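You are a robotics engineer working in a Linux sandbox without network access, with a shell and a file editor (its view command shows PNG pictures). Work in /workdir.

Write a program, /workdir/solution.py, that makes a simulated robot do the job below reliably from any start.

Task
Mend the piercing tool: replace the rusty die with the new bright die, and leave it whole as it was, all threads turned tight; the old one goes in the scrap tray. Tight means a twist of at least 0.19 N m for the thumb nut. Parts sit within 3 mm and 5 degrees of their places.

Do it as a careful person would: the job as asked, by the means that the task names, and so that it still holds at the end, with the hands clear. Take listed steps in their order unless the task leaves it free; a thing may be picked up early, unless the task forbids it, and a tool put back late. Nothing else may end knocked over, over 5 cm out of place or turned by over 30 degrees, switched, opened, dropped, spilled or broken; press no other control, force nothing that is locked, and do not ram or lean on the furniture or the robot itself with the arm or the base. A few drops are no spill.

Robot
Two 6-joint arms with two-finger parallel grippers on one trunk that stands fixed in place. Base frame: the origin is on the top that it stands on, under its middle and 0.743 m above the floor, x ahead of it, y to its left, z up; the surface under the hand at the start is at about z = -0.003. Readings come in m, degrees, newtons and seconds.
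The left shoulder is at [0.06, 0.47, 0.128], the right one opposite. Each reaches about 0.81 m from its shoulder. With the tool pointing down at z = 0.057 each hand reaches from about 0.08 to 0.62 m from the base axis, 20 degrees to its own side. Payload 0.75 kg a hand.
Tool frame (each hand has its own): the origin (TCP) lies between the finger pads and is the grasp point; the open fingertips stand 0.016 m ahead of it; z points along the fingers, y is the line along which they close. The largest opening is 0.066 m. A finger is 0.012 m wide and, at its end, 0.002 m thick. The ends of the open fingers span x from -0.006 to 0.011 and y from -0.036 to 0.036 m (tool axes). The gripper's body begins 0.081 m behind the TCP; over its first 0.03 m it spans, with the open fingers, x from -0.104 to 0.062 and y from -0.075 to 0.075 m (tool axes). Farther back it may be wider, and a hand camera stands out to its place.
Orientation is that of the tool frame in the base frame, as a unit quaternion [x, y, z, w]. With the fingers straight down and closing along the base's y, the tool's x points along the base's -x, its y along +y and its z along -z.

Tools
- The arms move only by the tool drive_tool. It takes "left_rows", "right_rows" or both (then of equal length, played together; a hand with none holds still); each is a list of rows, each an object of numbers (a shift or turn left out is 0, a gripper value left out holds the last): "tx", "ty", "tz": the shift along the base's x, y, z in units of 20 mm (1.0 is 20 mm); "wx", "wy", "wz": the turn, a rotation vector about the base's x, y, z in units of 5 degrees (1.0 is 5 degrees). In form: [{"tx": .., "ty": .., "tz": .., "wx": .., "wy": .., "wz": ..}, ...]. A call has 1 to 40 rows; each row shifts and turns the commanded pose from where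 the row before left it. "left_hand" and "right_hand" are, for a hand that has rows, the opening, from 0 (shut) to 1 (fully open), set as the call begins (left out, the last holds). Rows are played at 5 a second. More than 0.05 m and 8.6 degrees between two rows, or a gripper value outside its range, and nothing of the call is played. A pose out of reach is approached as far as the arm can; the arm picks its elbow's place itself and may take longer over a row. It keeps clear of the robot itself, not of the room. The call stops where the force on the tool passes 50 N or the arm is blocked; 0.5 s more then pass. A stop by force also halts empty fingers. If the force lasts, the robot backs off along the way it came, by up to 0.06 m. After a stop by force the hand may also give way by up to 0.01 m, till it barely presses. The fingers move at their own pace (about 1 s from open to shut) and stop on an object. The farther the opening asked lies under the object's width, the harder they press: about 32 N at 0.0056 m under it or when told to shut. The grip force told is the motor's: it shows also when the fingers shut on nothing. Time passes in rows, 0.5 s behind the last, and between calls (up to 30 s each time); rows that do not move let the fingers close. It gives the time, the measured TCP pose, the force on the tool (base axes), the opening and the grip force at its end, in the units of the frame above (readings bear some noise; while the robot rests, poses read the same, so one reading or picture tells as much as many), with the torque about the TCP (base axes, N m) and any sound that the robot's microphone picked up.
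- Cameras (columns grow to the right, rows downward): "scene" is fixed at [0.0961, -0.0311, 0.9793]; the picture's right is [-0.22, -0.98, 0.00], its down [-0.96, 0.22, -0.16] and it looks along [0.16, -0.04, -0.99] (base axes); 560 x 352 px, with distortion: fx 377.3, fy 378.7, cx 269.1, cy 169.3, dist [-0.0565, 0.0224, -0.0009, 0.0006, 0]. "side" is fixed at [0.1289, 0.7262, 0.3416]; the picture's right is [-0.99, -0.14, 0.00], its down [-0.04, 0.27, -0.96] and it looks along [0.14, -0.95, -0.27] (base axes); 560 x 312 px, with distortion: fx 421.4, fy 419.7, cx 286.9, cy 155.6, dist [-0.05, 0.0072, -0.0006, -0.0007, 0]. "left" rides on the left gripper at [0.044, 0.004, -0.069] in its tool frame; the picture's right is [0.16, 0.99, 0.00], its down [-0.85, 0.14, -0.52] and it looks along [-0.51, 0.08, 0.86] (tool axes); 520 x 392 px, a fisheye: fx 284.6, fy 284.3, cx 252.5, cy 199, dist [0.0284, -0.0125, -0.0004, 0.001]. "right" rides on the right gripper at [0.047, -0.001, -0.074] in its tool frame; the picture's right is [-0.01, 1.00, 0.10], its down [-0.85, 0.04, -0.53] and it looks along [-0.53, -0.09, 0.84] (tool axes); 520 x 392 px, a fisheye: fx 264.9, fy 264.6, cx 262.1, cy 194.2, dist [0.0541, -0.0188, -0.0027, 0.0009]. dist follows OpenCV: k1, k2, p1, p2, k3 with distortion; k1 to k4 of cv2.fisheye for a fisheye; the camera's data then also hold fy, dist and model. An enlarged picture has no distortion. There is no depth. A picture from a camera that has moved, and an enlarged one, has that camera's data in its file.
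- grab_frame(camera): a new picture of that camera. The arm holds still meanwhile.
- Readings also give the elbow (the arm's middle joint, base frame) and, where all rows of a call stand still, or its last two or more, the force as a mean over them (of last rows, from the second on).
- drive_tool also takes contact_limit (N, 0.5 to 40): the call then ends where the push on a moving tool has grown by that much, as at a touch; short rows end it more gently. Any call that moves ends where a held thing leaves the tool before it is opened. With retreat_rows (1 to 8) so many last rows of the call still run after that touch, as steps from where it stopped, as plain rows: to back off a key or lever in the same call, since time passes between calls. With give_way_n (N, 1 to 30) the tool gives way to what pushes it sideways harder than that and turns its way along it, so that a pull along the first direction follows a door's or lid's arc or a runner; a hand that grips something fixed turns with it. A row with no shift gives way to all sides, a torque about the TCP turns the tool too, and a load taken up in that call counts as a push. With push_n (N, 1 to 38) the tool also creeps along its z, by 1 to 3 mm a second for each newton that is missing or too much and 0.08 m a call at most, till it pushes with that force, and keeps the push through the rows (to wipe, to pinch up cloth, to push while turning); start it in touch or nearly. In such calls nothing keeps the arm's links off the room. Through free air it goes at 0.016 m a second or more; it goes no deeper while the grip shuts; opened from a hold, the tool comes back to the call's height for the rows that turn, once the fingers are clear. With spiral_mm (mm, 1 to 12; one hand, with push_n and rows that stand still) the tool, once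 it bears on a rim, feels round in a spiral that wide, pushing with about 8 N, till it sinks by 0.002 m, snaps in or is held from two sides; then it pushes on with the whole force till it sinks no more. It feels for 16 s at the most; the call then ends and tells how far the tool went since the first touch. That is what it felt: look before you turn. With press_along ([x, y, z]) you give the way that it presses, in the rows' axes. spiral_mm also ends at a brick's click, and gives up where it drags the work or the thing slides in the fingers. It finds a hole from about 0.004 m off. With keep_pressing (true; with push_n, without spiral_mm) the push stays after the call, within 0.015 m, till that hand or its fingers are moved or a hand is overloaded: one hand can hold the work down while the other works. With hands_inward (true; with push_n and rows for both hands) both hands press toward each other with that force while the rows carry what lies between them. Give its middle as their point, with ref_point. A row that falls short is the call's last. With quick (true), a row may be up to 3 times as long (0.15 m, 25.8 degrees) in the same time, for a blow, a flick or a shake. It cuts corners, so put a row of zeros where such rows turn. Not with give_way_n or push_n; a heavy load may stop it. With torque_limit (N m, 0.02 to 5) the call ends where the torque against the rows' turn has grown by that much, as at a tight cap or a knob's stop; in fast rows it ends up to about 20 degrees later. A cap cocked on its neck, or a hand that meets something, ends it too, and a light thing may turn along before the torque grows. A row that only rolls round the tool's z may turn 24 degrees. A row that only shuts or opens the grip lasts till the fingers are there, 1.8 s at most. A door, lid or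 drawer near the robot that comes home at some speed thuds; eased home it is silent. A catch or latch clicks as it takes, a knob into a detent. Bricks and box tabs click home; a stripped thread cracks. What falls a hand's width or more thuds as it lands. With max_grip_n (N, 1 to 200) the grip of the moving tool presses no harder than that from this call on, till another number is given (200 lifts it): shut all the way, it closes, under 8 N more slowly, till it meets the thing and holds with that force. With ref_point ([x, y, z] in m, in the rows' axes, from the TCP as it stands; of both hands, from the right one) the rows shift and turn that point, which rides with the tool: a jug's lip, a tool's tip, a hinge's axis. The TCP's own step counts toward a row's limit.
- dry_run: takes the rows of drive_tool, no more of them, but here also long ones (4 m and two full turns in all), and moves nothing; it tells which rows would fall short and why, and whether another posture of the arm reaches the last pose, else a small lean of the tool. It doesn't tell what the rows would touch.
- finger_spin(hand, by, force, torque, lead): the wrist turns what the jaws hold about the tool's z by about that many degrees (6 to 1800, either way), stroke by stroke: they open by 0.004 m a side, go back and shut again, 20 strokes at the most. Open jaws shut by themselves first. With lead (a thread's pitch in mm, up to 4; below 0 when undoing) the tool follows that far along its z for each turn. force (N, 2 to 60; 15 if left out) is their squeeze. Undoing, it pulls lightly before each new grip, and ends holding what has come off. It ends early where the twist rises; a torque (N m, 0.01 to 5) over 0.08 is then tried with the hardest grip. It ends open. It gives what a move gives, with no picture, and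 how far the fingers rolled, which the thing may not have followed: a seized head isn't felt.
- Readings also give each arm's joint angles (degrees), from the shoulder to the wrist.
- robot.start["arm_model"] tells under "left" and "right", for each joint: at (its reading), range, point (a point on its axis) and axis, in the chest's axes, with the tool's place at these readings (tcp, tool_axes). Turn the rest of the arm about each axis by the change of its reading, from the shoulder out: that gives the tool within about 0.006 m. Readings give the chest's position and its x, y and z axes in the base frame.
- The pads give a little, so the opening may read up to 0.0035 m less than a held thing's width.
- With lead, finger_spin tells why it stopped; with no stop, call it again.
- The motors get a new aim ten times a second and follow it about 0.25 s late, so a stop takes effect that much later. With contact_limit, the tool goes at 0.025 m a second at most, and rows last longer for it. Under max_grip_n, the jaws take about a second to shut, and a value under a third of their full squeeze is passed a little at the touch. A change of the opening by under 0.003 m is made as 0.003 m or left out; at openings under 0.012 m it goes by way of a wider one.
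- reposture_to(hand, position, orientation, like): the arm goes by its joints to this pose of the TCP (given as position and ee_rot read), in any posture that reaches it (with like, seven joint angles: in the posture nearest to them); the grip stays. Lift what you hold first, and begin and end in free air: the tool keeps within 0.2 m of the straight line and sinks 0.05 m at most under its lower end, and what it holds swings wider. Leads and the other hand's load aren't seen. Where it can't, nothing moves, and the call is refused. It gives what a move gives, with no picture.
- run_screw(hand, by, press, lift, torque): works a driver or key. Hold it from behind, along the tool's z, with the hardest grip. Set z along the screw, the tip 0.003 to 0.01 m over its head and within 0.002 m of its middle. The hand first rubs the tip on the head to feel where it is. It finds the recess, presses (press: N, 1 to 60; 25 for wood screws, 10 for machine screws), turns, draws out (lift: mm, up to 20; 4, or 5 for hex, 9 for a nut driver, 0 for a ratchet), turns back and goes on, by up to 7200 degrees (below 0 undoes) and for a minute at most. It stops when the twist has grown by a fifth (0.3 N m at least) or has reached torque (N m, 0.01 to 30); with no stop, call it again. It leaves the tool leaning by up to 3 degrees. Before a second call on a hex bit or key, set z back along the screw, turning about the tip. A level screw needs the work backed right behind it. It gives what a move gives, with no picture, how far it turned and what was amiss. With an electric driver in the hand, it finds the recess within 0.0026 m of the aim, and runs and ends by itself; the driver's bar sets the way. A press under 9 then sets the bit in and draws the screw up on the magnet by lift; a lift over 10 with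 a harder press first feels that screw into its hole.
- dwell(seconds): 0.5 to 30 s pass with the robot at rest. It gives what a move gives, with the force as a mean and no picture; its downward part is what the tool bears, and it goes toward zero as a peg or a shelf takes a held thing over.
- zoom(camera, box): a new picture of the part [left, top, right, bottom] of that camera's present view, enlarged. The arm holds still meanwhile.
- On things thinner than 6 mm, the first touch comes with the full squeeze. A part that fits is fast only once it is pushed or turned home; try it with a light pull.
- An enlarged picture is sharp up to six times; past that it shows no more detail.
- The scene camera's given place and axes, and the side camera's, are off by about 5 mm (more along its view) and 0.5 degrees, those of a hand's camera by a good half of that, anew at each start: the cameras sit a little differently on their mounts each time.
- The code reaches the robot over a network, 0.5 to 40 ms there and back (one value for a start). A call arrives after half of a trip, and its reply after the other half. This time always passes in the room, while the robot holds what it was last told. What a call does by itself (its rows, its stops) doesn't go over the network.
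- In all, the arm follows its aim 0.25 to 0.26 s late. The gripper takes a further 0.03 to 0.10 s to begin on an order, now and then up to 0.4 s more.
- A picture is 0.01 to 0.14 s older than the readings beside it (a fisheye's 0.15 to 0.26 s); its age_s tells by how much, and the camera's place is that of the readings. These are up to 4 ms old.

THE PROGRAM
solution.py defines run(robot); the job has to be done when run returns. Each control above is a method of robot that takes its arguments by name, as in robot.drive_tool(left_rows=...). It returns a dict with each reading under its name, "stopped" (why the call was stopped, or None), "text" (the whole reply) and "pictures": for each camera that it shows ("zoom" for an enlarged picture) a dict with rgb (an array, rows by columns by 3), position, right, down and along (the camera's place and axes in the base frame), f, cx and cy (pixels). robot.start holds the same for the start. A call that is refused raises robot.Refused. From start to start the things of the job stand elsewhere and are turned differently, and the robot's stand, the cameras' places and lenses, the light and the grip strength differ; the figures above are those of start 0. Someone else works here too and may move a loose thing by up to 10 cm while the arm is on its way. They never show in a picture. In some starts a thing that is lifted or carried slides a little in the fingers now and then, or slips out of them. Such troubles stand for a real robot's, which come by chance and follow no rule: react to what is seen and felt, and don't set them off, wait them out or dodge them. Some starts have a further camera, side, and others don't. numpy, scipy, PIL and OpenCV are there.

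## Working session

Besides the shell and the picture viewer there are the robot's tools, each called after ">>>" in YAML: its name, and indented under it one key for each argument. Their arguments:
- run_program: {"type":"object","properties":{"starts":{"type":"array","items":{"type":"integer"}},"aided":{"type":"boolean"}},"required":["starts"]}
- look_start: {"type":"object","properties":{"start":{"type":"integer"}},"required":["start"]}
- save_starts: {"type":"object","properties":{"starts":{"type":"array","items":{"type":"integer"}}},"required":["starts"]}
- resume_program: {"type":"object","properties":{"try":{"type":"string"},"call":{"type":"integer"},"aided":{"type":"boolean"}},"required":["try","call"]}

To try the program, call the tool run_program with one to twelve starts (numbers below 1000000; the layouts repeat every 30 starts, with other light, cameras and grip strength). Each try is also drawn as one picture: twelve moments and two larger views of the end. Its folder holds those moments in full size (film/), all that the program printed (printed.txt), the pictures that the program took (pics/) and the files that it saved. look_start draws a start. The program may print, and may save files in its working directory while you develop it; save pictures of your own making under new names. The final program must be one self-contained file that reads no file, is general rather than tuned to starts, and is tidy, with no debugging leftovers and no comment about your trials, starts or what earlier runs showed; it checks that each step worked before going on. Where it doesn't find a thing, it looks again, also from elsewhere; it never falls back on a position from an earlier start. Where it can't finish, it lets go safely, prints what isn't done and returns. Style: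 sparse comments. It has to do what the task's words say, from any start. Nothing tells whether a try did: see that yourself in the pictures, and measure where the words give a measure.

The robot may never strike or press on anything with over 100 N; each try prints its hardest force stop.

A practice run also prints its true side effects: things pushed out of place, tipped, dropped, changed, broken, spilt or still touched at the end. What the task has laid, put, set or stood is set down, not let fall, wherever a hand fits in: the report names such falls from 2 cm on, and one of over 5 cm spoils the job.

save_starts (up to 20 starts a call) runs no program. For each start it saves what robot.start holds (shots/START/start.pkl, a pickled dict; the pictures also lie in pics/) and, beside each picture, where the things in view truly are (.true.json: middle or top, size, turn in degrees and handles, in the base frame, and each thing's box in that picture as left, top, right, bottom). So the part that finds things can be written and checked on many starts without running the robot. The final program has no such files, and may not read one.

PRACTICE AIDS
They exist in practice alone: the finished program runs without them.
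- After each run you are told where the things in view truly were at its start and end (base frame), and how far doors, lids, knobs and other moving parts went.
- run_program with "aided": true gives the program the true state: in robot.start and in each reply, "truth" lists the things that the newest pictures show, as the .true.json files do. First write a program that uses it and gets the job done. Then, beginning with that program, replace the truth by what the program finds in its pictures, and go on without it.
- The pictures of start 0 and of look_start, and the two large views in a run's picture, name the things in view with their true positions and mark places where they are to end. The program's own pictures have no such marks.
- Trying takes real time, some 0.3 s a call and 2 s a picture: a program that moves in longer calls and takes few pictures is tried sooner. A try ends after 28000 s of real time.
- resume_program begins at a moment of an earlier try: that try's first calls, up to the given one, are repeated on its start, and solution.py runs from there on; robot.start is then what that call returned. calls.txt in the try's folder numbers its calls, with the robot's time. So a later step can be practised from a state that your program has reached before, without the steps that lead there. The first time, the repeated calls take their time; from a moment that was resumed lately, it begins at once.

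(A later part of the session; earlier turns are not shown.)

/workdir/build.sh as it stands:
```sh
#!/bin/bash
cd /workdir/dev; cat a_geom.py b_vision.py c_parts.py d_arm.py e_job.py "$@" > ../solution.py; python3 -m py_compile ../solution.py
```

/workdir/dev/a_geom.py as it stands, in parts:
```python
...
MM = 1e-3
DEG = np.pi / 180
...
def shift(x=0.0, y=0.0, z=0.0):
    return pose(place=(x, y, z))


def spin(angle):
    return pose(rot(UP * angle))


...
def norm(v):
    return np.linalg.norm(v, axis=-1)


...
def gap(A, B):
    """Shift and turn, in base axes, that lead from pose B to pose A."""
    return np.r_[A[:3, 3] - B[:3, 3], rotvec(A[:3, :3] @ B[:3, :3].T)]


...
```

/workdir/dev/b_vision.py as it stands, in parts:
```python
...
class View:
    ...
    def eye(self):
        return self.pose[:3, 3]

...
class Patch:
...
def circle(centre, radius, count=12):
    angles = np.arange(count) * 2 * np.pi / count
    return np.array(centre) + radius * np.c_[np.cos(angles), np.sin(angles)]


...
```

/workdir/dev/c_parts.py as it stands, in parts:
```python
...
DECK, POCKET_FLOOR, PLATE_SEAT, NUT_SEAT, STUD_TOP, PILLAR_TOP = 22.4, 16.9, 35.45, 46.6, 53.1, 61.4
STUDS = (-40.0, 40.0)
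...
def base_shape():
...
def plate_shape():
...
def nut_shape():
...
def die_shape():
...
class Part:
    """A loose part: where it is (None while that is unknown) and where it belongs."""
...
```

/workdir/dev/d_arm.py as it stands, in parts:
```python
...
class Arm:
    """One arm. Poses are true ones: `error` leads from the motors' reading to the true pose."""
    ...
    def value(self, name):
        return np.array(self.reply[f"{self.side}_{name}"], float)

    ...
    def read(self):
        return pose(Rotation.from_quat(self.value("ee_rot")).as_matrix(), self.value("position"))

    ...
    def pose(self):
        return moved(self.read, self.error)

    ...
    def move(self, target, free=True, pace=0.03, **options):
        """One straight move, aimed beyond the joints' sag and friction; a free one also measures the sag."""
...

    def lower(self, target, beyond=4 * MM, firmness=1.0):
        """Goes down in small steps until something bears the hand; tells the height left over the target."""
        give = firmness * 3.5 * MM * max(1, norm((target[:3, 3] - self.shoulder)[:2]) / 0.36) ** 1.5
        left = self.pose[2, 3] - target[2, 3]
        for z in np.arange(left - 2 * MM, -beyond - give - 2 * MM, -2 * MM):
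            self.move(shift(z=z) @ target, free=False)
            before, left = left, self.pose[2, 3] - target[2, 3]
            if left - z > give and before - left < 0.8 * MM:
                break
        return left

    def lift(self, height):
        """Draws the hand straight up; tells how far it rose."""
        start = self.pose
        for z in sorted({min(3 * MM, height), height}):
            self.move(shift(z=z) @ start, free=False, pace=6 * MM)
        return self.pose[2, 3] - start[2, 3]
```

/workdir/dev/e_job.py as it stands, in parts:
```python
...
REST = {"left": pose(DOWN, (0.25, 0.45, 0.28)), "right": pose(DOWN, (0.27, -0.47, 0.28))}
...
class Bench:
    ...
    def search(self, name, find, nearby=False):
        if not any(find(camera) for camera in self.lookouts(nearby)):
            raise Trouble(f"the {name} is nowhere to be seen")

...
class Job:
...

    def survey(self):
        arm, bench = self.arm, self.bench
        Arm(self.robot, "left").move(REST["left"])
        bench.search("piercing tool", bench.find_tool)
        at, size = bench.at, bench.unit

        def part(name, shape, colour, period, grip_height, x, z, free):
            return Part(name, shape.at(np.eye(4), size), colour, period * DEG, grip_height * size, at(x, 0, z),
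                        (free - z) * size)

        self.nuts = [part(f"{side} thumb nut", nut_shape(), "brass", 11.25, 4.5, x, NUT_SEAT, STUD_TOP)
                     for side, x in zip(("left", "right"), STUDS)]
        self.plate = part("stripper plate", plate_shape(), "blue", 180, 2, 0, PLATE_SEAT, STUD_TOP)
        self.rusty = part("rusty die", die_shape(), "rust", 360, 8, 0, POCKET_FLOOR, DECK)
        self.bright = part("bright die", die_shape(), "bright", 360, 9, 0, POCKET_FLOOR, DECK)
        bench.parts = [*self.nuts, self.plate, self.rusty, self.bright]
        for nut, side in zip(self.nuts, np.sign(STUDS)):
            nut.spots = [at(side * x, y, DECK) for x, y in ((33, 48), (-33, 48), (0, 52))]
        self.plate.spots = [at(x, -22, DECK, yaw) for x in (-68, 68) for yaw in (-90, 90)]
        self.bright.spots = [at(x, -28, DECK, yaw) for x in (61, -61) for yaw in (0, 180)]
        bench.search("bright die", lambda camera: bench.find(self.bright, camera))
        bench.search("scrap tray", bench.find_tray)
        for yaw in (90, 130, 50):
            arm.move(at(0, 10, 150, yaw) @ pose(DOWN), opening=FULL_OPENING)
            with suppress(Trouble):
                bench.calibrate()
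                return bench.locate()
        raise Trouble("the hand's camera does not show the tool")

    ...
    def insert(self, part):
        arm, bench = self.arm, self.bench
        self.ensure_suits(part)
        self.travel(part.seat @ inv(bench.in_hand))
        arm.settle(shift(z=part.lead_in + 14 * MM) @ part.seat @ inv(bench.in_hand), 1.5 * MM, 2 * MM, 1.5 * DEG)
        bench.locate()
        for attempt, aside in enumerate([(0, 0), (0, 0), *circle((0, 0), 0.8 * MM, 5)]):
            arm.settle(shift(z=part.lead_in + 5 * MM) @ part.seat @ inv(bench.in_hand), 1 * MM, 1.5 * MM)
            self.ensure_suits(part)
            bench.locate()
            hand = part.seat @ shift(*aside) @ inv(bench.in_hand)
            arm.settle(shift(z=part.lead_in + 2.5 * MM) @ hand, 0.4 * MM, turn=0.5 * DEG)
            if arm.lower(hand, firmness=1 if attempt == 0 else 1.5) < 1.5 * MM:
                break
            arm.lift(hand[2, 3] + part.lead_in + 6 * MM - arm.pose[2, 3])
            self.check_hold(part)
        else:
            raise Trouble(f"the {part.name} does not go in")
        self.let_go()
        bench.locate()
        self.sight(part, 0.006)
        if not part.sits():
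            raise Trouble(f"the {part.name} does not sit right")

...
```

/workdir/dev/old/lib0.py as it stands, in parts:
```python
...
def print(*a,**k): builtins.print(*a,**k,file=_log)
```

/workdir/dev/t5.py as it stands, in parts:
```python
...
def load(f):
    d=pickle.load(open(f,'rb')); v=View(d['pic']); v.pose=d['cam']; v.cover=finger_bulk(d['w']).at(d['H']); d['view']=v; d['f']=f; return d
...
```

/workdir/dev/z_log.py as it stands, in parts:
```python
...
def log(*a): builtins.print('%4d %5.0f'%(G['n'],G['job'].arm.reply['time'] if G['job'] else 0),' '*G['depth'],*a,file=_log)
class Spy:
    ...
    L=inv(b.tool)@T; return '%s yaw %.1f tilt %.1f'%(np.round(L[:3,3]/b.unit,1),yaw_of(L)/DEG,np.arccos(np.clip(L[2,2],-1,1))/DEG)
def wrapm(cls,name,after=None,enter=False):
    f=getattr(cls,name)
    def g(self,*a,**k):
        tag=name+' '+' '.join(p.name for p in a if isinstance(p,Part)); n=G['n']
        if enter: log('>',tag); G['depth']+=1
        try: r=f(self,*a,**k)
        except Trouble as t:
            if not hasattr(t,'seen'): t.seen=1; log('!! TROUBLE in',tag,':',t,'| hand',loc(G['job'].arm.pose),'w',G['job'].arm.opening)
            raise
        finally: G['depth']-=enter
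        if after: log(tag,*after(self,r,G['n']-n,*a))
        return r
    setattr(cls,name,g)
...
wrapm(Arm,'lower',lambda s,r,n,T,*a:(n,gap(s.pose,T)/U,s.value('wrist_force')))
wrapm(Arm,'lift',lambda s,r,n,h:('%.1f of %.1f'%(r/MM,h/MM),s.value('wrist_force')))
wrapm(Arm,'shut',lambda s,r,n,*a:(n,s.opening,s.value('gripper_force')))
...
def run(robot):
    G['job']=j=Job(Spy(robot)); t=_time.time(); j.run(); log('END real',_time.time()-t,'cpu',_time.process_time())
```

```bash
cd /workdir && python3 - <<'E'
import re
p='dev/d_arm.py'; s=open(p).read()
old=s[s.index('    def lower(self'):s.index('    def lift(self')]
new='''    def give(self, target):
        """How far the aim has to lie under a surface for a moderate push on it."""
        return 3.5 * MM * max(1, norm((target[:3, 3] - self.shoulder)[:2]) / 0.36) ** 1.5

    def lower(self, target, beyond=4 * MM, firmness=1.0):
        """Goes down in small steps until something bears the hand; tells the height left over the target."""
        give = firmness * self.give(target)
        left = self.pose[2, 3] - target[2, 3]
        for z in np.arange(left - 2 * MM, -beyond - give - 2 * MM, -2 * MM):
            self.move(shift(z=z) @ target, free=False)
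            before, left = left, self.pose[2, 3] - target[2, 3]
            if left - z > give and before - left < 0.8 * MM:
                break
        return left

    def work_in(self, target):
        """Lowers the hand, rubbing to and fro wherever it catches; tells whether it got down."""
        left = self.lower(target)
        for k in range(12):
            if left < 1.2 * MM:
                break
            aside = (1 + k / 10) * MM * np.array([np.cos(k * 155 * DEG), np.sin(k * 155 * DEG)])
            turn = spin((k % 3 - 1) * 0.7 * DEG)
            self.move(shift(*aside, left - 0.6 * self.give(target)) @ target @ turn, free=False, pace=1.5 * MM)
            if self.pose[2, 3] - target[2, 3] < left - 0.7 * MM:
                left = self.lower(target)
        return left < 1.5 * MM

'''
s=s.replace(old,new); open(p,'w').write(s)

p='dev/e_job.py'; s=open(p).read()
s=s.replace('''            if arm.lower(hand, firmness=1 if attempt == 0 else 1.5) < 1.5 * MM:
''','''            if arm.work_in(hand):
''').replace("for attempt, aside in enumerate([(0, 0), (0, 0), *circle((0, 0), 0.8 * MM, 5)]):","for aside in [(0, 0), (0, 0), *circle((0, 0), 0.8 * MM, 5)]:")
old=s[s.index('    def survey(self):'):s.index('        bench.search("bright die"')]
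new='''    def list_parts(self):
        at, size = self.bench.at, self.bench.unit

        def part(name, shape, colour, period, grip_height, x, z, free):
            return Part(name, shape.at(np.eye(4), size), colour, period * DEG, grip_height * size, at(x, 0, z),
                        (free - z) * size)

        self.nuts = [part(f"{side} thumb nut", nut_shape(), "brass", 11.25, 4.5, x, NUT_SEAT, STUD_TOP)
                     for side, x in zip(("left", "right"), STUDS)]
        self.plate = part("stripper plate", plate_shape(), "blue", 180, 2, 0, PLATE_SEAT, STUD_TOP)
        self.rusty = part("rusty die", die_shape(), "rust", 360, 8, 0, POCKET_FLOOR, DECK)
        self.bright = part("bright die", die_shape(), "bright", 360, 9, 0, POCKET_FLOOR, DECK)
        self.bench.parts = [*self.nuts, self.plate, self.rusty, self.bright]
        for nut, side in zip(self.nuts, np.sign(STUDS)):
            nut.spots = [at(side * x, y, DECK) for x, y in ((33, 48), (-33, 48), (0, 52))]
        self.plate.spots = [at(x, -22, DECK, yaw) for x in (-68, 68) for yaw in (-90, 90)]
        self.bright.spots = [at(x, -28, DECK, yaw) for x in (61, -61) for yaw in (0, 180)]

    def survey(self):
        arm, bench = self.arm, self.bench
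        Arm(self.robot, "left").move(REST["left"])
        bench.search("piercing tool", bench.find_tool)
        self.list_parts()
'''
s=s.replace(old,new).replace("arm.move(at(0, 10, 150, yaw)","arm.move(bench.at(0, 10, 150, yaw)")
open(p,'w').write(s)

p='dev/z_log.py'; s=open(p).read()
s=s.replace("if enter: log('>',tag); G['depth']+=1","if enter: log('>',tag); G['depth']+=1; dump()")
s=s.replace("def wrapm(",'''def dump():
    j=G['job']; b=j.bench
    if not b.parts or b.tray is None: return
    os.makedirs('st',exist_ok=True)
    pickle.dump(dict(arm={k:getattr(j.arm,k) for k in ('error','aim','sag','still','home_angles','pivots','axes','home','shoulder')},bench={k:getattr(b,k) for k in ('mount','tool','unit','in_hand')},tray=b.tray.__dict__,held=b.parts.index(b.held) if b.held else None,poses=[p.pose for p in b.parts]),open('st/%d.pkl'%G['n'],'wb'))
def restore(robot,name,n):
    d=pickle.load(open('/workdir/runs/%s/st/%d.pkl'%(name,n),'rb')); spy=Spy(robot)
    spy.start=dict(robot.start,pictures=pickle.load(open('/workdir/runs/%s/pictures.pkl'%name,'rb'))); pickle.dump(spy.start['pictures'],open('pictures.pkl','wb'))
    G['job']=j=Job(spy); G['n']=n; b=j.bench; j.arm.__dict__.update(d['arm']); b.__dict__.update(d['bench']); b.base=base_shape().at(np.eye(4),b.unit); j.list_parts()
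    b.tray=Patch.__new__(Patch); b.tray.__dict__=d['tray']; b.held=None if d['held'] is None else b.parts[d['held']]
    for p,T in zip(b.parts,d['poses']): p.pose=T
    return j
def wrapm(''',1)
s=s.replace("wrapm(Arm,'lift'","wrapm(Arm,'work_in',lambda s,r,n,T,*a:(r,n,gap(s.pose,T)/U,s.value('wrist_force')))\nwrapm(Arm,'lift'")
s=s.replace("    G['job']=j=Job(Spy(robot));","    pickle.dump({k:dict(v) for k,v in robot.start['pictures'].items()},open('pictures.pkl','wb')); G['job']=j=Job(Spy(robot));")
open(p,'w').write(s)
E
./build.sh z_log.py && python3 -c "import solution"
```

```text
(no output)
```

>>> run_program:
  starts: [62,63,73,84,87,70]

```text
start 62: the program ran to its end; ended at 708 s after 679 calls; force stops 0; side effects: none; picture: runs/018_start62/film.png
truly, at the start (base frame, m): bright die middle [0.164, -0.032, 0.007], turned -46.0 degrees; stripper plate middle [0.233, -0.061, 0.039], turned -96.0 degrees; thumb nut middle [0.238, -0.021, 0.053], turned -96.0 degrees; thumb nut middle [0.229, -0.101, 0.053], turned 107.0 degrees; rusty die middle [0.233, -0.061, 0.024], turned -96.0 degrees; scrap tray top [0.129, 0.149, 0.001], turned -95.0 degrees; tool leaflet middle [0.522, -0.206, 0.128], turned -115.0 degrees; scrap tray middle [0.129, 0.149, 0.012], turned -95.0 degrees
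truly, at the end (base frame, m): bright die middle [0.233, -0.061, 0.024], turned -96.0 degrees; stripper plate middle [0.233, -0.06, 0.039], turned -96.0 degrees; thumb nut middle [0.238, -0.021, 0.053], turned 77.0 degrees; thumb nut middle [0.229, -0.101, 0.053], turned -16.0 degrees; rusty die middle [0.132, 0.145, 0.01], turned -96.0 degrees; scrap tray top [0.129, 0.149, 0.001], turned -95.0 degrees; tool leaflet middle [0.522, -0.206, 0.128], turned -115.0 degrees; scrap tray middle [0.129, 0.149, 0.012], turned -95.0 degrees
Stopped: a move ended early (stopped in row 10 (right hand): the held thing left the tool; the commanded pose is now the measured one). Not done: tightening the thumb nuts; the last check.

start 63: the program ran to its end; ended at 339 s after 325 calls; force stops 0; side effects: none; picture: runs/018_start63/film.png
truly, at the start (base frame, m): bright die middle [0.203, -0.408, 0.005], turned 135.0 degrees; stripper plate middle [0.205, -0.084, 0.04], turned -87.0 degrees; thumb nut middle [0.203, -0.042, 0.054], turned -87.0 degrees; thumb nut middle [0.208, -0.126, 0.054], turned -87.0 degrees; rusty die middle [0.205, -0.084, 0.024], turned -87.0 degrees; scrap tray top [0.196, 0.193, -0.001], turned -83.0 degrees; die bench bin middle [0.523, 0.517, 0.027], turned -24.0 degrees; tool leaflet middle [0.46, -0.182, 0.119], turned -90.0 degrees; scrap tray middle [0.196, 0.193, 0.011], turned -83.0 degrees; boxed wall switch middle [0.77, 0.306, 0.091], turned 44.0 degrees; boxed wall switch middle [0.769, 0.307, 0.053], turned 41.0 degrees
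truly, at the end (base frame, m): bright die middle [0.203, -0.408, 0.005], turned 135.0 degrees; stripper plate middle [0.178, -0.013, 0.026], turned -176.0 degrees; thumb nut middle [0.255, -0.045, 0.028], turned -104.0 degrees; thumb nut middle [0.258, -0.114, 0.028], turned -100.0 degrees; rusty die middle [0.196, 0.206, 0.009], turned -107.0 degrees; scrap tray top [0.195, 0.195, -0.001], turned -83.0 degrees; scrap tray middle [0.195, 0.195, 0.011], turned -83.0 degrees; die bench bin middle [0.523, 0.517, 0.027], turned -24.0 degrees; tool leaflet middle [0.46, -0.182, 0.119], turned -90.0 degrees
Stopped: the hand cannot get at the bright die. Not done: fitting the bright die; putting back the stripper plate; tightening the thumb nuts; the last check.

start 73: the program ran to its end; ended at 404 s after 478 calls; force stops 0; side effects: none; picture: runs/018_start73/film.png
truly, at the start (base frame, m): bright die middle [0.162, -0.338, 0.004], turned 172.0 degrees; stripper plate middle [0.168, -0.184, 0.035], turned -96.0 degrees; thumb nut middle [0.172, -0.143, 0.051], turned 112.0 degrees; thumb nut middle [0.163, -0.226, 0.05], turned 154.0 degrees; rusty die middle [0.168, -0.184, 0.02], turned -96.0 degrees; scrap tray top [0.143, 0.017, -0.005], turned -88.0 degrees; die bench bin middle [0.625, 0.372, 0.024], turned -95.0 degrees; tool leaflet middle [0.457, -0.121, 0.133], turned -78.0 degrees
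truly, at the end (base frame, m): bright die middle [0.162, -0.338, 0.004], turned 172.0 degrees; stripper plate middle [0.138, -0.253, 0.022], turned 174.0 degrees; thumb nut middle [0.221, -0.191, 0.024], turned 81.0 degrees; thumb nut middle [0.214, -0.224, 0.024], turned 87.0 degrees; rusty die middle [0.143, -0.016, 0.005], turned -100.0 degrees; scrap tray top [0.143, 0.017, -0.005], turned -88.0 degrees; tool leaflet middle [0.457, -0.121, 0.133], turned -78.0 degrees
Stopped: the hand does not get over the scrap tray. Not done: putting the rusty die in the scrap tray; fitting the bright die; putting back the stripper plate; tightening the thumb nuts; the last check.

start 84: the program ran to its end; ended at 719 s after 703 calls; force stops 0; side effects: none; picture: runs/018_start84/film.png
truly, at the start (base frame, m): bright die middle [0.378, -0.243, 0.002], turned -110.0 degrees; stripper plate middle [0.321, -0.123, 0.036], turned -91.0 degrees; thumb nut middle [0.322, -0.081, 0.051], turned -91.0 degrees; thumb nut middle [0.32, -0.166, 0.051], turned -91.0 degrees; rusty die middle [0.321, -0.123, 0.02], turned -91.0 degrees; scrap tray top [0.38, 0.126, -0.004], turned -67.0 degrees; scrap tray middle [0.38, 0.126, 0.006], turned -67.0 degrees; tool leaflet middle [0.614, -0.235, 0.122], turned -78.0 degrees
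truly, at the end (base frame, m): bright die middle [0.321, -0.123, 0.02], turned -91.0 degrees; stripper plate middle [0.321, -0.123, 0.036], turned -92.0 degrees; thumb nut middle [0.322, -0.081, 0.051], turned 142.0 degrees; thumb nut middle [0.372, -0.16, 0.025], turned -107.0 degrees; rusty die middle [0.379, 0.115, 0.005], turned -119.0 degrees; scrap tray top [0.38, 0.127, -0.004], turned -67.0 degrees; scrap tray middle [0.38, 0.127, 0.006], turned -67.0 degrees
Stopped: a move ended early (stopped in row 6 (right hand): the held thing left the tool; the commanded pose is now the measured one). Not done: tightening the thumb nuts; the last check.

start 87: the program ran to its end; ended at 735 s after 697 calls; force stops 0; side effects: none; picture: runs/018_start87/film.png
truly, at the start (base frame, m): bright die middle [0.017, -0.134, 0.004], turned 149.0 degrees; stripper plate middle [0.154, -0.06, 0.037], turned -93.0 degrees; thumb nut middle [0.156, -0.02, 0.05], turned -93.0 degrees; thumb nut middle [0.152, -0.099, 0.052], turned -35.0 degrees; rusty die middle [0.154, -0.06, 0.022], turned -93.0 degrees; scrap tray top [0.179, 0.195, -0.001], turned -100.0 degrees; tool leaflet middle [0.351, -0.094, 0.118], turned -88.0 degrees; scrap tray middle [0.179, 0.195, 0.009], turned -100.0 degrees
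truly, at the end (base frame, m): bright die middle [0.154, -0.06, 0.022], turned -93.0 degrees; stripper plate middle [0.154, -0.059, 0.037], turned -93.0 degrees; thumb nut middle [0.156, -0.02, 0.05], turned 23.0 degrees; thumb nut middle [0.2, -0.094, 0.026], turned -67.0 degrees; rusty die middle [0.176, 0.196, 0.008], turned -96.0 degrees; scrap tray top [0.179, 0.195, -0.001], turned -100.0 degrees; die bench bin middle [0.52, 0.484, 0.024], turned -83.0 degrees; scrap tray middle [0.179, 0.195, 0.009], turned -100.0 degrees; tool leaflet middle [0.351, -0.094, 0.118], turned -88.0 degrees
Stopped: a move ended early (stopped in row 11 (right hand): the held thing left the tool; the commanded pose is now the measured one). Not done: tightening the thumb nuts; the last check.

start 70: the program ran to its end; ended at 384 s after 471 calls; force stops 0; side effects: none; picture: runs/018_start70/film.png
truly, at the start (base frame, m): bright die middle [0.285, -0.267, 0.005], turned 136.0 degrees; stripper plate middle [0.325, -0.08, 0.035], turned -85.0 degrees; thumb nut middle [0.322, -0.04, 0.049], turned -85.0 degrees; thumb nut middle [0.329, -0.12, 0.051], turned 147.0 degrees; rusty die middle [0.325, -0.08, 0.02], turned -85.0 degrees; scrap tray top [0.207, 0.056, -0.003], turned -90.0 degrees; scrap tray middle [0.207, 0.056, 0.008], turned -90.0 degrees; tool leaflet middle [0.552, -0.106, 0.116], turned -103.0 degrees
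truly, at the end (base frame, m): bright die middle [0.285, -0.267, 0.005], turned 136.0 degrees; stripper plate middle [0.31, -0.151, 0.022], turned -176.0 degrees; thumb nut middle [0.379, -0.075, 0.024], turned -110.0 degrees; thumb nut middle [0.378, -0.108, 0.024], turned 171.0 degrees; rusty die middle [0.208, 0.027, 0.006], turned -106.0 degrees; scrap tray top [0.207, 0.056, -0.003], turned -90.0 degrees; die bench bin middle [0.583, 0.519, 0.024], turned -30.0 degrees
Stopped: the hand does not get over the scrap tray. Not done: putting the rusty die in the scrap tray; fitting the bright die; putting back the stripper plate; tightening the thumb nuts; the last check.
```

```bash
cd /workdir; for s in 62 84 87; do echo "== $s"; grep -E '!!|weak|work_in|END' runs/018_start$s/log.txt | cut -c1-230 | awk '!/TEXT/ || n++<1'; done; grep -n -B14 -A12 -m1 'TEXT' runs/018_start62/log.txt | cut -c1-200
```

```text
== 62
 302   312     weak 0.74/95 g3 0.1s
 318   323   work_in  True 7 [ 0.27  0.29  0.12  0.16 -0.03  0.  ] [-1.6 -6.  11.3]
 394   387   work_in  True 28 [-0.18  0.91 -0.01  0.51 -0.24 -0.05] [-1.8 -4.4 -0.2]
 617   632   !! TEXT stopped in row 3 (right hand): the held thing left the tool; the commanded pose is now the measured one ['stopped in row 3 (right hand): the held thing left the tool; the commanded pose is now the measured one
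 617   633   !! TROUBLE in tighten right thumb nut : a move ended early (stopped in row 3 (right hand): the held thing left the tool; the commanded pose is now the measured one) | hand [31.8 -6.  86.8] yaw 31.8 tilt 178.4 w 0.0
 638   659   !! TROUBLE in tighten right thumb nut : a move ended early (stopped in row 15 (right hand): the held thing left the tool; the commanded pose is now the measured one) | hand [ 30.1 -17.4  68. ] yaw 46.9 tilt 178.7 w 0.
 658   683   !! TROUBLE in tighten right thumb nut : a move ended early (stopped in row 7 (right hand): the held thing left the tool; the commanded pose is now the measured one) | hand [56.5  8.5 64.3] yaw -156.0 tilt 177.0 w 0.00
 675   702   !! TROUBLE in tighten right thumb nut : a move ended early (stopped in row 10 (right hand): the held thing left the tool; the commanded pose is now the measured one) | hand [ 57.  -10.8  64.2] yaw 146.8 tilt 177.6 w 0
 679   708  END real 629.6370830535889 cpu 18.01227689
== 84
 327   341   work_in  False 20 [-0.44 -0.48  1.31 -0.01  0.05 -0.43] [ 1.1  3.3 -2.3]
 370   384   work_in  True 20 [-0.2  -0.51  1.35  0.25 -0.13 -0.38] [ 0.4  2.6 -1.6]
 375   387   !! TROUBLE in insert bright die : the bright die does not sit right | hand [-0.9  3.  67.4] yaw 179.0 tilt 178.2 w 0.045
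 433   441   work_in  True 21 [-0.72 -0.69  1.34  0.01 -0.21 -0.48] [0.  1.2 3.5]
 459   462     weak 0.80/128 g1 0.0s
 491   491   work_in  True 26 [-0.34  0.68 -0.39  0.19 -0.14  0.41] [-0.8 -1.2 10.3]
 618   620   !! FORCE [6.3, 7.7, -28.5]
 632   637   !! TEXT stopped in row 10 (right hand): the held thing left the tool; the commanded pose is now the measured one ['stopped in row 10 (right hand): the held thing left the tool; the commanded pose is now the measured o
 632   640   !! TROUBLE in tighten left thumb nut : a move ended early (stopped in row 10 (right hand): the held thing left the tool; the commanded pose is now the measured one) | hand [-17.4   1.1  66.3] yaw 147.6 tilt 174.5 w 0.
 651   660   !! TROUBLE in tighten left thumb nut : a move ended early (stopped in row 10 (right hand): the held thing left the tool; the commanded pose is now the measured one) | hand [-29.8 -11.5  64.4] yaw 130.1 tilt 176.6 w 0.
 679   690   !! TROUBLE in tighten left thumb nut : a move ended early (stopped in row 4 (right hand): the held thing left the tool; the commanded pose is now the measured one) | hand [-54.3  -6.3  80.5] yaw 14.5 tilt 177.4 w 0.0
 699   712   !! TROUBLE in tighten left thumb nut : a move ended early (stopped in row 6 (right hand): the held thing left the tool; the commanded pose is now the measured one) | hand [-23.4  10.2  65.7] yaw -160.3 tilt 178.6 w 0.
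 703   719  END real 649.8465600013733 cpu 16.676561057
== 87
 363   387   !! TROUBLE in insert bright die : the bright die needs another grip | hand [ 58.8 -28.   71.9] yaw 179.4 tilt 178.3 w 0.0428
 415   435   work_in  False 21 [-0.26 -1.15  1.89  0.19  0.05 -0.12] [1.5 5.5 1.4]
 434   448   work_in  True 6 [ 0.18 -0.62  1.19 -0.18  0.04  0.15] [-0.6 -3.1 10.8]
 457   467   !! TROUBLE in take stripper plate : the stripper plate does not come up | hand [-65.7 -21.8  44. ] yaw 89.9 tilt 178.9 w 0.0294
 501   510   work_in  True 26 [-0.15  0.96  0.16  0.5  -0.17  0.01] [-0.9  0.7  9.9]
 638   659   !! TEXT stopped in row 15 (right hand): the held thing left the tool; the commanded pose is now the measured one ['stopped in row 15 (right hand): the held thing left the tool; the commanded pose is now the measured o
 638   663   !! TROUBLE in tighten left thumb nut : a move ended early (stopped in row 15 (right hand): the held thing left the tool; the commanded pose is now the measured one) | hand [-50.4 -12.4  69.1] yaw 48.8 tilt 178.3 w 0.0
 657   686   !! TROUBLE in tighten left thumb nut : a move ended early (stopped in row 10 (right hand): the held thing left the tool; the commanded pose is now the measured one) | hand [-19.6   1.8  66.4] yaw 162.0 tilt 176.1 w 0.
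 676   708   !! TROUBLE in tighten left thumb nut : a move ended early (stopped in row 10 (right hand): the held thing left the tool; the commanded pose is now the measured one) | hand [-58.7  13.3  69. ] yaw 141.9 tilt 176.4 w 0.
 693   728   !! TROUBLE in tighten left thumb nut : a move ended early (stopped in row 11 (right hand): the held thing left the tool; the commanded pose is now the measured one) | hand [-25.  -11.9  63.4] yaw 141.7 tilt 176.9 w 0.
 697   735  END real 636.1993346214294 cpu 16.550483348
252- 577   585   settle  2 [ 0.58  0.28 -0.45  0.03 -0.11 -0.13]
253- 579   588   shut  2 0.0248 11.1
254- 580   591   roll 285 [39.9 -0.5 68.1] yaw 41.3 tilt 179.7 T 0.05 F [-0.6  1.5 -0.1] w 0.0248 12.5
255- 585   597   sight right thumb nut True 0.86/445 g20 0.3s [40.   0.3 48.1] yaw 67.0 tilt 0.4
256- 586   598   settle  1 [-0.12  0.18  0.65  0.13 -0.06  0.13]
257- 588   601   shut  2 0.0252 11.9
258- 589   604   roll 286 [41.1  0.6 68.5] yaw 40.2 tilt 179.6 T 0.08 F [-1.9 -5.7  3.4] w 0.0248 12.8
259- 592   607   shut  2 0.0245 32.1
260- 599   615   twists [0.12, 0.09, 0.09, 0.09, 0.09]
261- 601   616   sight right thumb nut True 0.85/447 g20 0.3s [39.8  0.3 47.6] yaw 76.3 tilt 0.4
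262- 604   618   settle  3 [ 0.28  0.28  0.32  0.08  0.05 -0.02]
263- 606   621   shut  2 0.0248 12.0
264- 607   624   roll 285 [36.1 -4.2 67.9] yaw 41.1 tilt 179.3 T 0.19 F [-1.6  1.3 -0.1] w 0.0245 11.3
265- 610   627   shut  2 0.0238 30.8
266: 617   632   !! TEXT stopped in row 3 (right hand): the held thing left the tool; the commanded pose is now the measured one ['stopped in row 3 (right hand): the held thing left the tool; the comm
267- 617   633   !! TROUBLE in tighten right thumb nut : a move ended early (stopped in row 3 (right hand): the held thing left the tool; the commanded pose is now the measured one) | hand [31.8 -6.  
268- 617   633  > recover 
269- 620   636  > tighten right thumb nut
270- 624   646   locate  0.94/303 g1 0.1s [-5.4  -1.69 -5.98 -1.55  0.    3.06]
271- 625   646   sight right thumb nut True 0.83/450 g20 0.2s [40.1  0.2 47. ] yaw 72.8 tilt 0.1
272- 627   648   settle  2 [-0.47 -0.86 -0.87 -0.16  0.26  0.08]
273- 629   648   locate  0.94/240 g1 0.1s [-5.45 -1.73 -5.7  -1.66  0.03  3.06]
274- 630   648   sight right thumb nut True 0.81/445 g20 0.3s [40.1  0.2 47. ] yaw 72.8 tilt 0.1
275- 635   653   settle  5 [-0.52 -0.4  -0.12  0.09  0.07  0.14]
276- 637   655   shut  2 0.0256 12.2
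277- 638   655   !! TEXT stopped in row 15 (right hand): the held thing left the tool; the commanded pose is now the measured one ['stopped in row 15 (right hand): the held thing left the tool; the co
278- 638   659   !! TROUBLE in tighten right thumb nut : a move ended early (stopped in row 15 (right hand): the held thing left the tool; the commanded pose is now the measured one) | hand [ 30.1 -17
```

```bash
cd /workdir && for s in 62 84 87; do echo "== $s"; grep -E 'find_tool|(sight|find) (rusty|bright)|> (take|insert|put_aside) bright|work_in' runs/018_start$s/log.txt | cut -c1-150 | sed 's/ die True//'; grep -A12 -E '> take (rusty|bright)' runs/018_start$s/log.txt | grep shut; done
```

```text
== 62
   4     6   find_tool  True 0.98/634 g6 0.2s [223.96 -58.33  -4.  ] -96.34092142182837 unit 0.9936
   7     7   find bright 1.00/120 g59 0.2s [-20.5 -71.9  -3.1] yaw 50.4 tilt 1.0
 242   260   sight rusty 0.96/107 g3 0.1s [ 0.7 -0.5 18.5] yaw 0.1 tilt 1.1
 245   262   sight rusty 0.91/107 g3 0.1s [ 0.4 -0.5 17.5] yaw 0.2 tilt 0.9
 253   269   sight rusty 0.83/94 g28 0.2s [ 1.8 -1.1 23.2] yaw -0.1 tilt 1.8 in hand [-0.6   0.14 24.46] [-0.34 -0.01]
 274   287  > take bright die
 279   292   sight bright 0.96/113 g3 0.1s [-20.8 -71.4  -1.1] yaw 50.5 tilt 0.5
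 283   296   sight bright 0.87/113 g236 0.4s [-21.3 -71.6  -1.9] yaw 50.3 tilt 0.5
 291   303  > insert bright die
 293   304   sight bright 0.91/97 g3 0.1s [-20.9 -71.6   3.8] yaw 49.9 tilt 0.8 in hand [ 1.29  0.34 23.6 ] [-1.22 -0.59]
 302   312   sight bright 0.85/95 g28 0.2s [ 0.4 -1.2 27.7] yaw -0.3 tilt 1.1 in hand [ 1.09 -0.18 23.94] [-0.97  0.41]
 318   323   work_in  True 7 [ 0.27  0.29  0.12  0.16 -0.03  0.  ] [-1.6 -6.  11.3]
 323   327   sight bright 0.89/107 g3 0.1s [-0.2 -0.  16.8] yaw 0.1 tilt 0.7
 394   387   work_in  True 28 [-0.18  0.91 -0.01  0.51 -0.24 -0.05] [-1.8 -4.4 -0.2]
 249   266   shut  2 0.0331 33.1
 289   301   shut  2 0.0331 33.0
== 84
   4     6   find_tool  True 1.00/638 g6 0.2s [ 324.39 -120.1    -4.  ] -90.59500682767583 unit 1.0582
   7     7   find bright 0.97/120 g59 0.2s [111.5  55.1  -4.6] yaw -18.7 tilt 3.1
 237   259   sight rusty 1.00/107 g3 0.1s [ 0.9 -0.3 18.9] yaw -0.1 tilt 0.9
 241   262   sight rusty 0.94/107 g3 0.1s [ 0.5 -0.5 18.5] yaw 0.3 tilt 1.0
 249   268   sight rusty 0.85/95 g28 0.2s [ 1.9 -1.8 23.3] yaw 0.4 tilt 1.6 in hand [ 0.82 -0.05 24.91] [0.35 0.32]
 273   288  > take bright die
 278   293   sight bright 0.96/112 g3 0.1s [113.   52.9  -1.9] yaw -18.5 tilt 2.4
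 282   296   sight bright 0.94/112 g3 0.1s [112.1  53.7  -1.3] yaw -17.9 tilt 1.8
 289   302  > insert bright die
 291   303   sight bright 0.87/95 g3 0.1s [113.   52.6   8.1] yaw -18.4 tilt 1.8 in hand [ 2.61 -0.09 24.19] [-0.84  0.6 ]
 300   311   sight bright 0.88/95 g3 0.1s [ 0.5  0.9 28. ] yaw 0.0 tilt 0.2 in hand [ 2.65 -0.16 24.18] [-0.91  0.74]
 327   341   work_in  False 20 [-0.44 -0.48  1.31 -0.01  0.05 -0.43] [ 1.1  3.3 -2.3]
 331   344   sight bright 0.88/94 g28 0.1s [-1.2  0.3 26.6] yaw -0.4 tilt 0.8 in hand [ 1.11 -0.05 26.09] [-0.38  0.  ]
 336   347   sight bright 0.86/95 g3 0.1s [ 1.5 -0.6 28.9] yaw -0.3 tilt 0.8 in hand [ 2.72 -0.11 24.23] [-1.21  0.54]
 370   384   work_in  True 20 [-0.2  -0.51  1.35  0.25 -0.13 -0.38] [ 0.4  2.6 -1.6]
 375   387   sight bright 0.87/107 g3 0.1s [ 0.8 -0.1 18.4] yaw -0.4 tilt 0.9
 378   390  > take bright die
 383   392   sight bright 1.00/107 g3 0.1s [-0.2 -0.5 16.9] yaw -0.5 tilt 1.1
 387   395   sight bright 0.92/107 g3 0.1s [-0.2 -1.  17. ] yaw -0.2 tilt 1.1
 393   400  > insert bright die
 395   400   sight bright 0.83/95 g28 0.2s [ 1.7 -2.1 22.4] yaw -0.3 tilt 0.8 in hand [-0.01 -0.12 25.17] [1.43 0.72]
 406   408   sight bright 0.87/95 g3 0.1s [ 0.7  0.1 28.1] yaw 0.1 tilt 1.0 in hand [ 0.73 -0.06 24.42] [0.33 0.44]
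 433   441   work_in  True 21 [-0.72 -0.69  1.34  0.01 -0.21 -0.48] [0.  1.2 3.5]
 438   444   sight bright 0.94/107 g3 0.1s [-0.3 -0.6 16.8] yaw -0.7 tilt 1.3
 491   491   work_in  True 26 [-0.34  0.68 -0.39  0.19 -0.14  0.41] [-0.8 -1.2 10.3]
 245   265   shut  2 0.0351 33.3
 287   300   shut  2 0.0351 33.0
 391   398   shut  2 0.0351 32.9
== 87
   4     6   find_tool  True 1.00/617 g6 0.2s [154.48 -59.71  -4.  ] -92.8635177264003 unit 0.9968
   7     6   find bright 0.93/119 g59 0.3s [  82.1 -132.6   -3.8] yaw -117.9 tilt 1.4
 286   320   sight rusty 1.00/107 g3 0.1s [ 0.8 -0.2 18.7] yaw 0.1 tilt 0.7
 289   322   sight rusty 0.95/107 g3 0.1s [ 0.7 -0.1 18.3] yaw 0.1 tilt 0.7
 296   328   sight rusty 0.86/93 g3 0.1s [ 3.9 -1.1 24.9] yaw 0.2 tilt 1.0 in hand [-0.61 -0.05 24.12] [0.16 0.03]
 320   348  > take bright die
 325   354   sight bright 0.96/112 g3 0.1s [  80.3 -129.7   -2.4] yaw -117.7 tilt 2.3
 329   357   sight bright 0.95/112 g236 0.4s [  80.9 -130.3   -1.7] yaw -117.5 tilt 1.7
 336   364  > insert bright die
 338   364   sight bright 0.91/94 g28 0.1s [  82.  -129.4    6.5] yaw -117.4 tilt 1.7 in hand [ 0.89  0.04 24.22] [-0.3   0.14]
 346   374   sight bright 0.89/92 g28 0.1s [ 2.4 -0.1 29.4] yaw 0.4 tilt 1.4 in hand [ 2.68 -0.19 22.26] [-1.59  0.58]
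 346   374   > put_aside bright die
 347   374    sight bright 0.88/92 g3 0.1s [ 2.1 -0.1 29.2] yaw 0.3 tilt 1.0 in hand [ 2.42 -0.19 22.51] [-1.18  0.63]
 353   378    sight bright 0.88/93 g3 0.1s [ 59.  -28.4  79.3] yaw 0.3 tilt 0.3 in hand [ 1.72  0.04 23.39] [-1.55 -0.07]
 363   387    sight bright 0.93/112 g236 0.4s [ 59.9 -27.9  22.5] yaw -0.7 tilt 1.4
 366   390  > take bright die
 371   392   sight bright 0.97/112 g3 0.1s [ 60.1 -27.2  22.1] yaw -0.7 tilt 1.0
 374   394   sight bright 0.87/112 g3 0.1s [ 60.3 -27.5  22.7] yaw -0.3 tilt 1.6
 380   399  > insert bright die
 382   400   sight bright 0.93/94 g28 0.1s [ 60.2 -27.7  29.8] yaw -0.3 tilt 1.0 in hand [-1.23 -0.   26.27] [1.83 0.24]
 390   406   sight bright 0.88/94 g28 0.1s [ 2.1 -0.  30.3] yaw 0.5 tilt 2.1 in hand [ 0.89 -0.32 24.01] [-0.04  0.93]
 415   435   work_in  False 21 [-0.26 -1.15  1.89  0.19  0.05 -0.12] [1.5 5.5 1.4]
 419   438   sight bright 0.91/94 g3 0.1s [ 2.8 -0.7 28.4] yaw -0.2 tilt 0.4 in hand [ 0.58 -0.23 24.31] [0.45 0.66]
 423   441   sight bright 0.88/94 g3 0.1s [-0.5 -1.4 27.9] yaw -0.3 tilt 0.4 in hand [ 0.42 -0.19 24.46] [0.69 0.57]
 434   448   work_in  True 6 [ 0.18 -0.62  1.19 -0.18  0.04  0.15] [-0.6 -3.1 10.8]
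 439   452   sight bright 1.00/107 g3 0.1s [-0.6 -0.5 15.9] yaw 0.2 tilt 1.4
 501   510   work_in  True 26 [-0.15  0.96  0.16  0.5  -0.17  0.01] [-0.9  0.7  9.9]
 292   325   shut  2 0.0328 32.4
 334   362   shut  2 0.0328 32.7
 378   397   shut  2 0.0328 32.7
```

```bash
cd /workdir && python3 -c "
import cv2,numpy as np
a=[cv2.imread('runs/018_start87/z/%04d.jpg'%n) for n in (346,374,289)]
print([x.shape for x in a])
h=520; a=[cv2.resize(x,None,fx=h/x.shape[0],fy=h/x.shape[0],interpolation=cv2.INTER_CUBIC) for x in a]
cv2.imwrite('m1.png',np.hstack(a))"; ls runs/018_start87/pics | head; ls runs/018_start87/pics | wc -l
```

```text
[(520, 520, 3), (520, 520, 3), (520, 520, 3)]
000_left.json
000_left.png
000_right.json
000_right.png
000_scene.json
000_scene.png
000_side.json
000_side.png
004_zoom.json
004_zoom.png
216
```

View /workdir/m1.png

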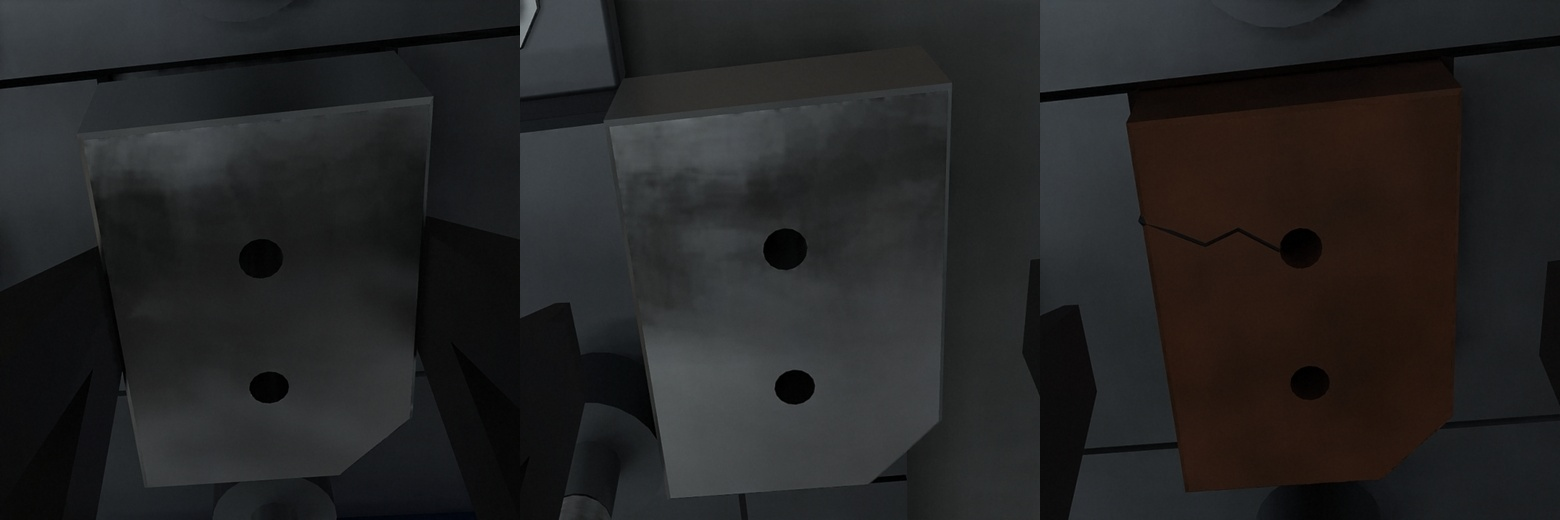

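```bash
cd /workdir && cat dev/ba.py; head -c 600 runs/018_start87/pics/346_zoom.json
```

```text
def bundle(model,D,items,T,s,fixed=(),blurs=(4,3,3,2,2,1.5,1,1,1),prior=3.0):
    """items: list of dict(view, H); view.pose updated in place"""
    D=dict(D); keys=[k for k in D if k not in fixed]; D0=dict(D)
    for blur in blurs:
        M=model(D).at(T,s*MM); dM=[(model({**D,k:D[k]+1e-5}).at(T,s*MM).points-M.points)/1e-5 for k in keys]
        A=np.eye(len(keys))/prior**2; g=-np.array([D[k]-D0[k] for k in keys])/prior**2; keep=[]
        for it in items:
            v=it['view']; E=Edges(v,M+v.cover,10); f,w=E.match(np.zeros(len(E.index)),blur)
            def dp(dP): return np.sum((v.project(E.points+dP*1e-2)-E.pixels)*E.normals,1)/1e-2
            c=it['H'][:3,3]
            Jd=np.column_stack([dp(d[E.index]) for d in dM])
            Jp=np.column_stack([dp(e*MM) for e in np.eye(3)]+[dp(np.cross(e*DEG,E.points-c)) for e in np.eye(3)])
            P=np.linalg.inv((Jp.T*w)@Jp+np.eye(6)*.01); X=(Jd.T*w)@Jp
            A+=(Jd.T*w)@Jd-X@P@X.T; g+=(Jd.T*w)@f-X@P@((Jp.T*w)@f); keep.append((it,P,X,(Jp.T*w)@f)); it['share']=np.mean(w>.4); it['rms']=np.sqrt(np.sum(w*f*f)/w.sum())
        dx=np.linalg.solve(A,g)
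        for k,d in zip(keys,dx): D[k]+=d
        for it,P,X,gp in keep:
            x=P@(gp-X.T@dx)*([MM]*3+[DEG]*3); C=inv(moved(it['H'],x)@inv(it['H']))
            it['H']=C@it['H']; it['view'].pose=C@it['view'].pose; it['view'].cover=it['view'].cover.at(C)
    return D
class Chain:
    def __init__(s,start,side='right'):
        m=start['arm_model'][side]; s.use=[0,1,3,4,5,6]; c=np.array(start['chest position'])
        s.q0=np.array(m['at'])[s.use]*DEG; s.pts=np.array(m['point'])[s.use]+c; s.ax=unit(np.array(m['axis'])[s.use])
        s.T0=pose(rot(rotvec(np.array(m['tool_axes']).T)),np.array(m['tcp'])+c)
    def fk(s,q):
        T=np.eye(4); ax=[];pt=[]
        for a,p,d in zip(s.ax,s.pts,q-s.q0):
            ax.append(T[:3,:3]@a); pt.append(carry(T,p)); R=rot(a*d); T=T@pose(R,p-R@p)
        T=T@s.T0; ax=np.array(ax)
        return T,np.vstack([np.cross(ax,T[:3,3]-np.array(pt)).T,ax.T])
    def ik(s,T,q):
        q=q.copy()
        for i in range(8):
            F,J=s.fk(q); q+=np.linalg.solve(J,gap(T,F))
        return qhead: cannot open 'runs/018_start87/pics/346_zoom.json' for reading: No such file or directory
```

```bash
cd /workdir && ls runs/018_start87/pics | tail -4; head -c 500 runs/018_start87/pics/050_zoom.json; echo; sed -n 1,12p runs/018_start87/calls.txt | cut -c1-120; ls runs/018_start87/z | wc -l; ls runs/018_start87/pics/*zoom.png | wc -l
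```

```text
738_zoom.json
738_zoom.png
739_zoom.json
739_zoom.png

1 3.4 s drive_tool
2 5.5 s drive_tool
3 5.6 s zoom
4 5.6 s zoom
5 6.5 s drive_tool
6 6.5 s zoom
7 6.6 s zoom
8 7.7 s drive_tool
9 7.7 s zoom
10 11.2 s drive_tool
11 12.0 s drive_tool
12 12.0 s zoom
104
104head: cannot open 'runs/018_start87/pics/050_zoom.json' for reading: No such file or directory
```

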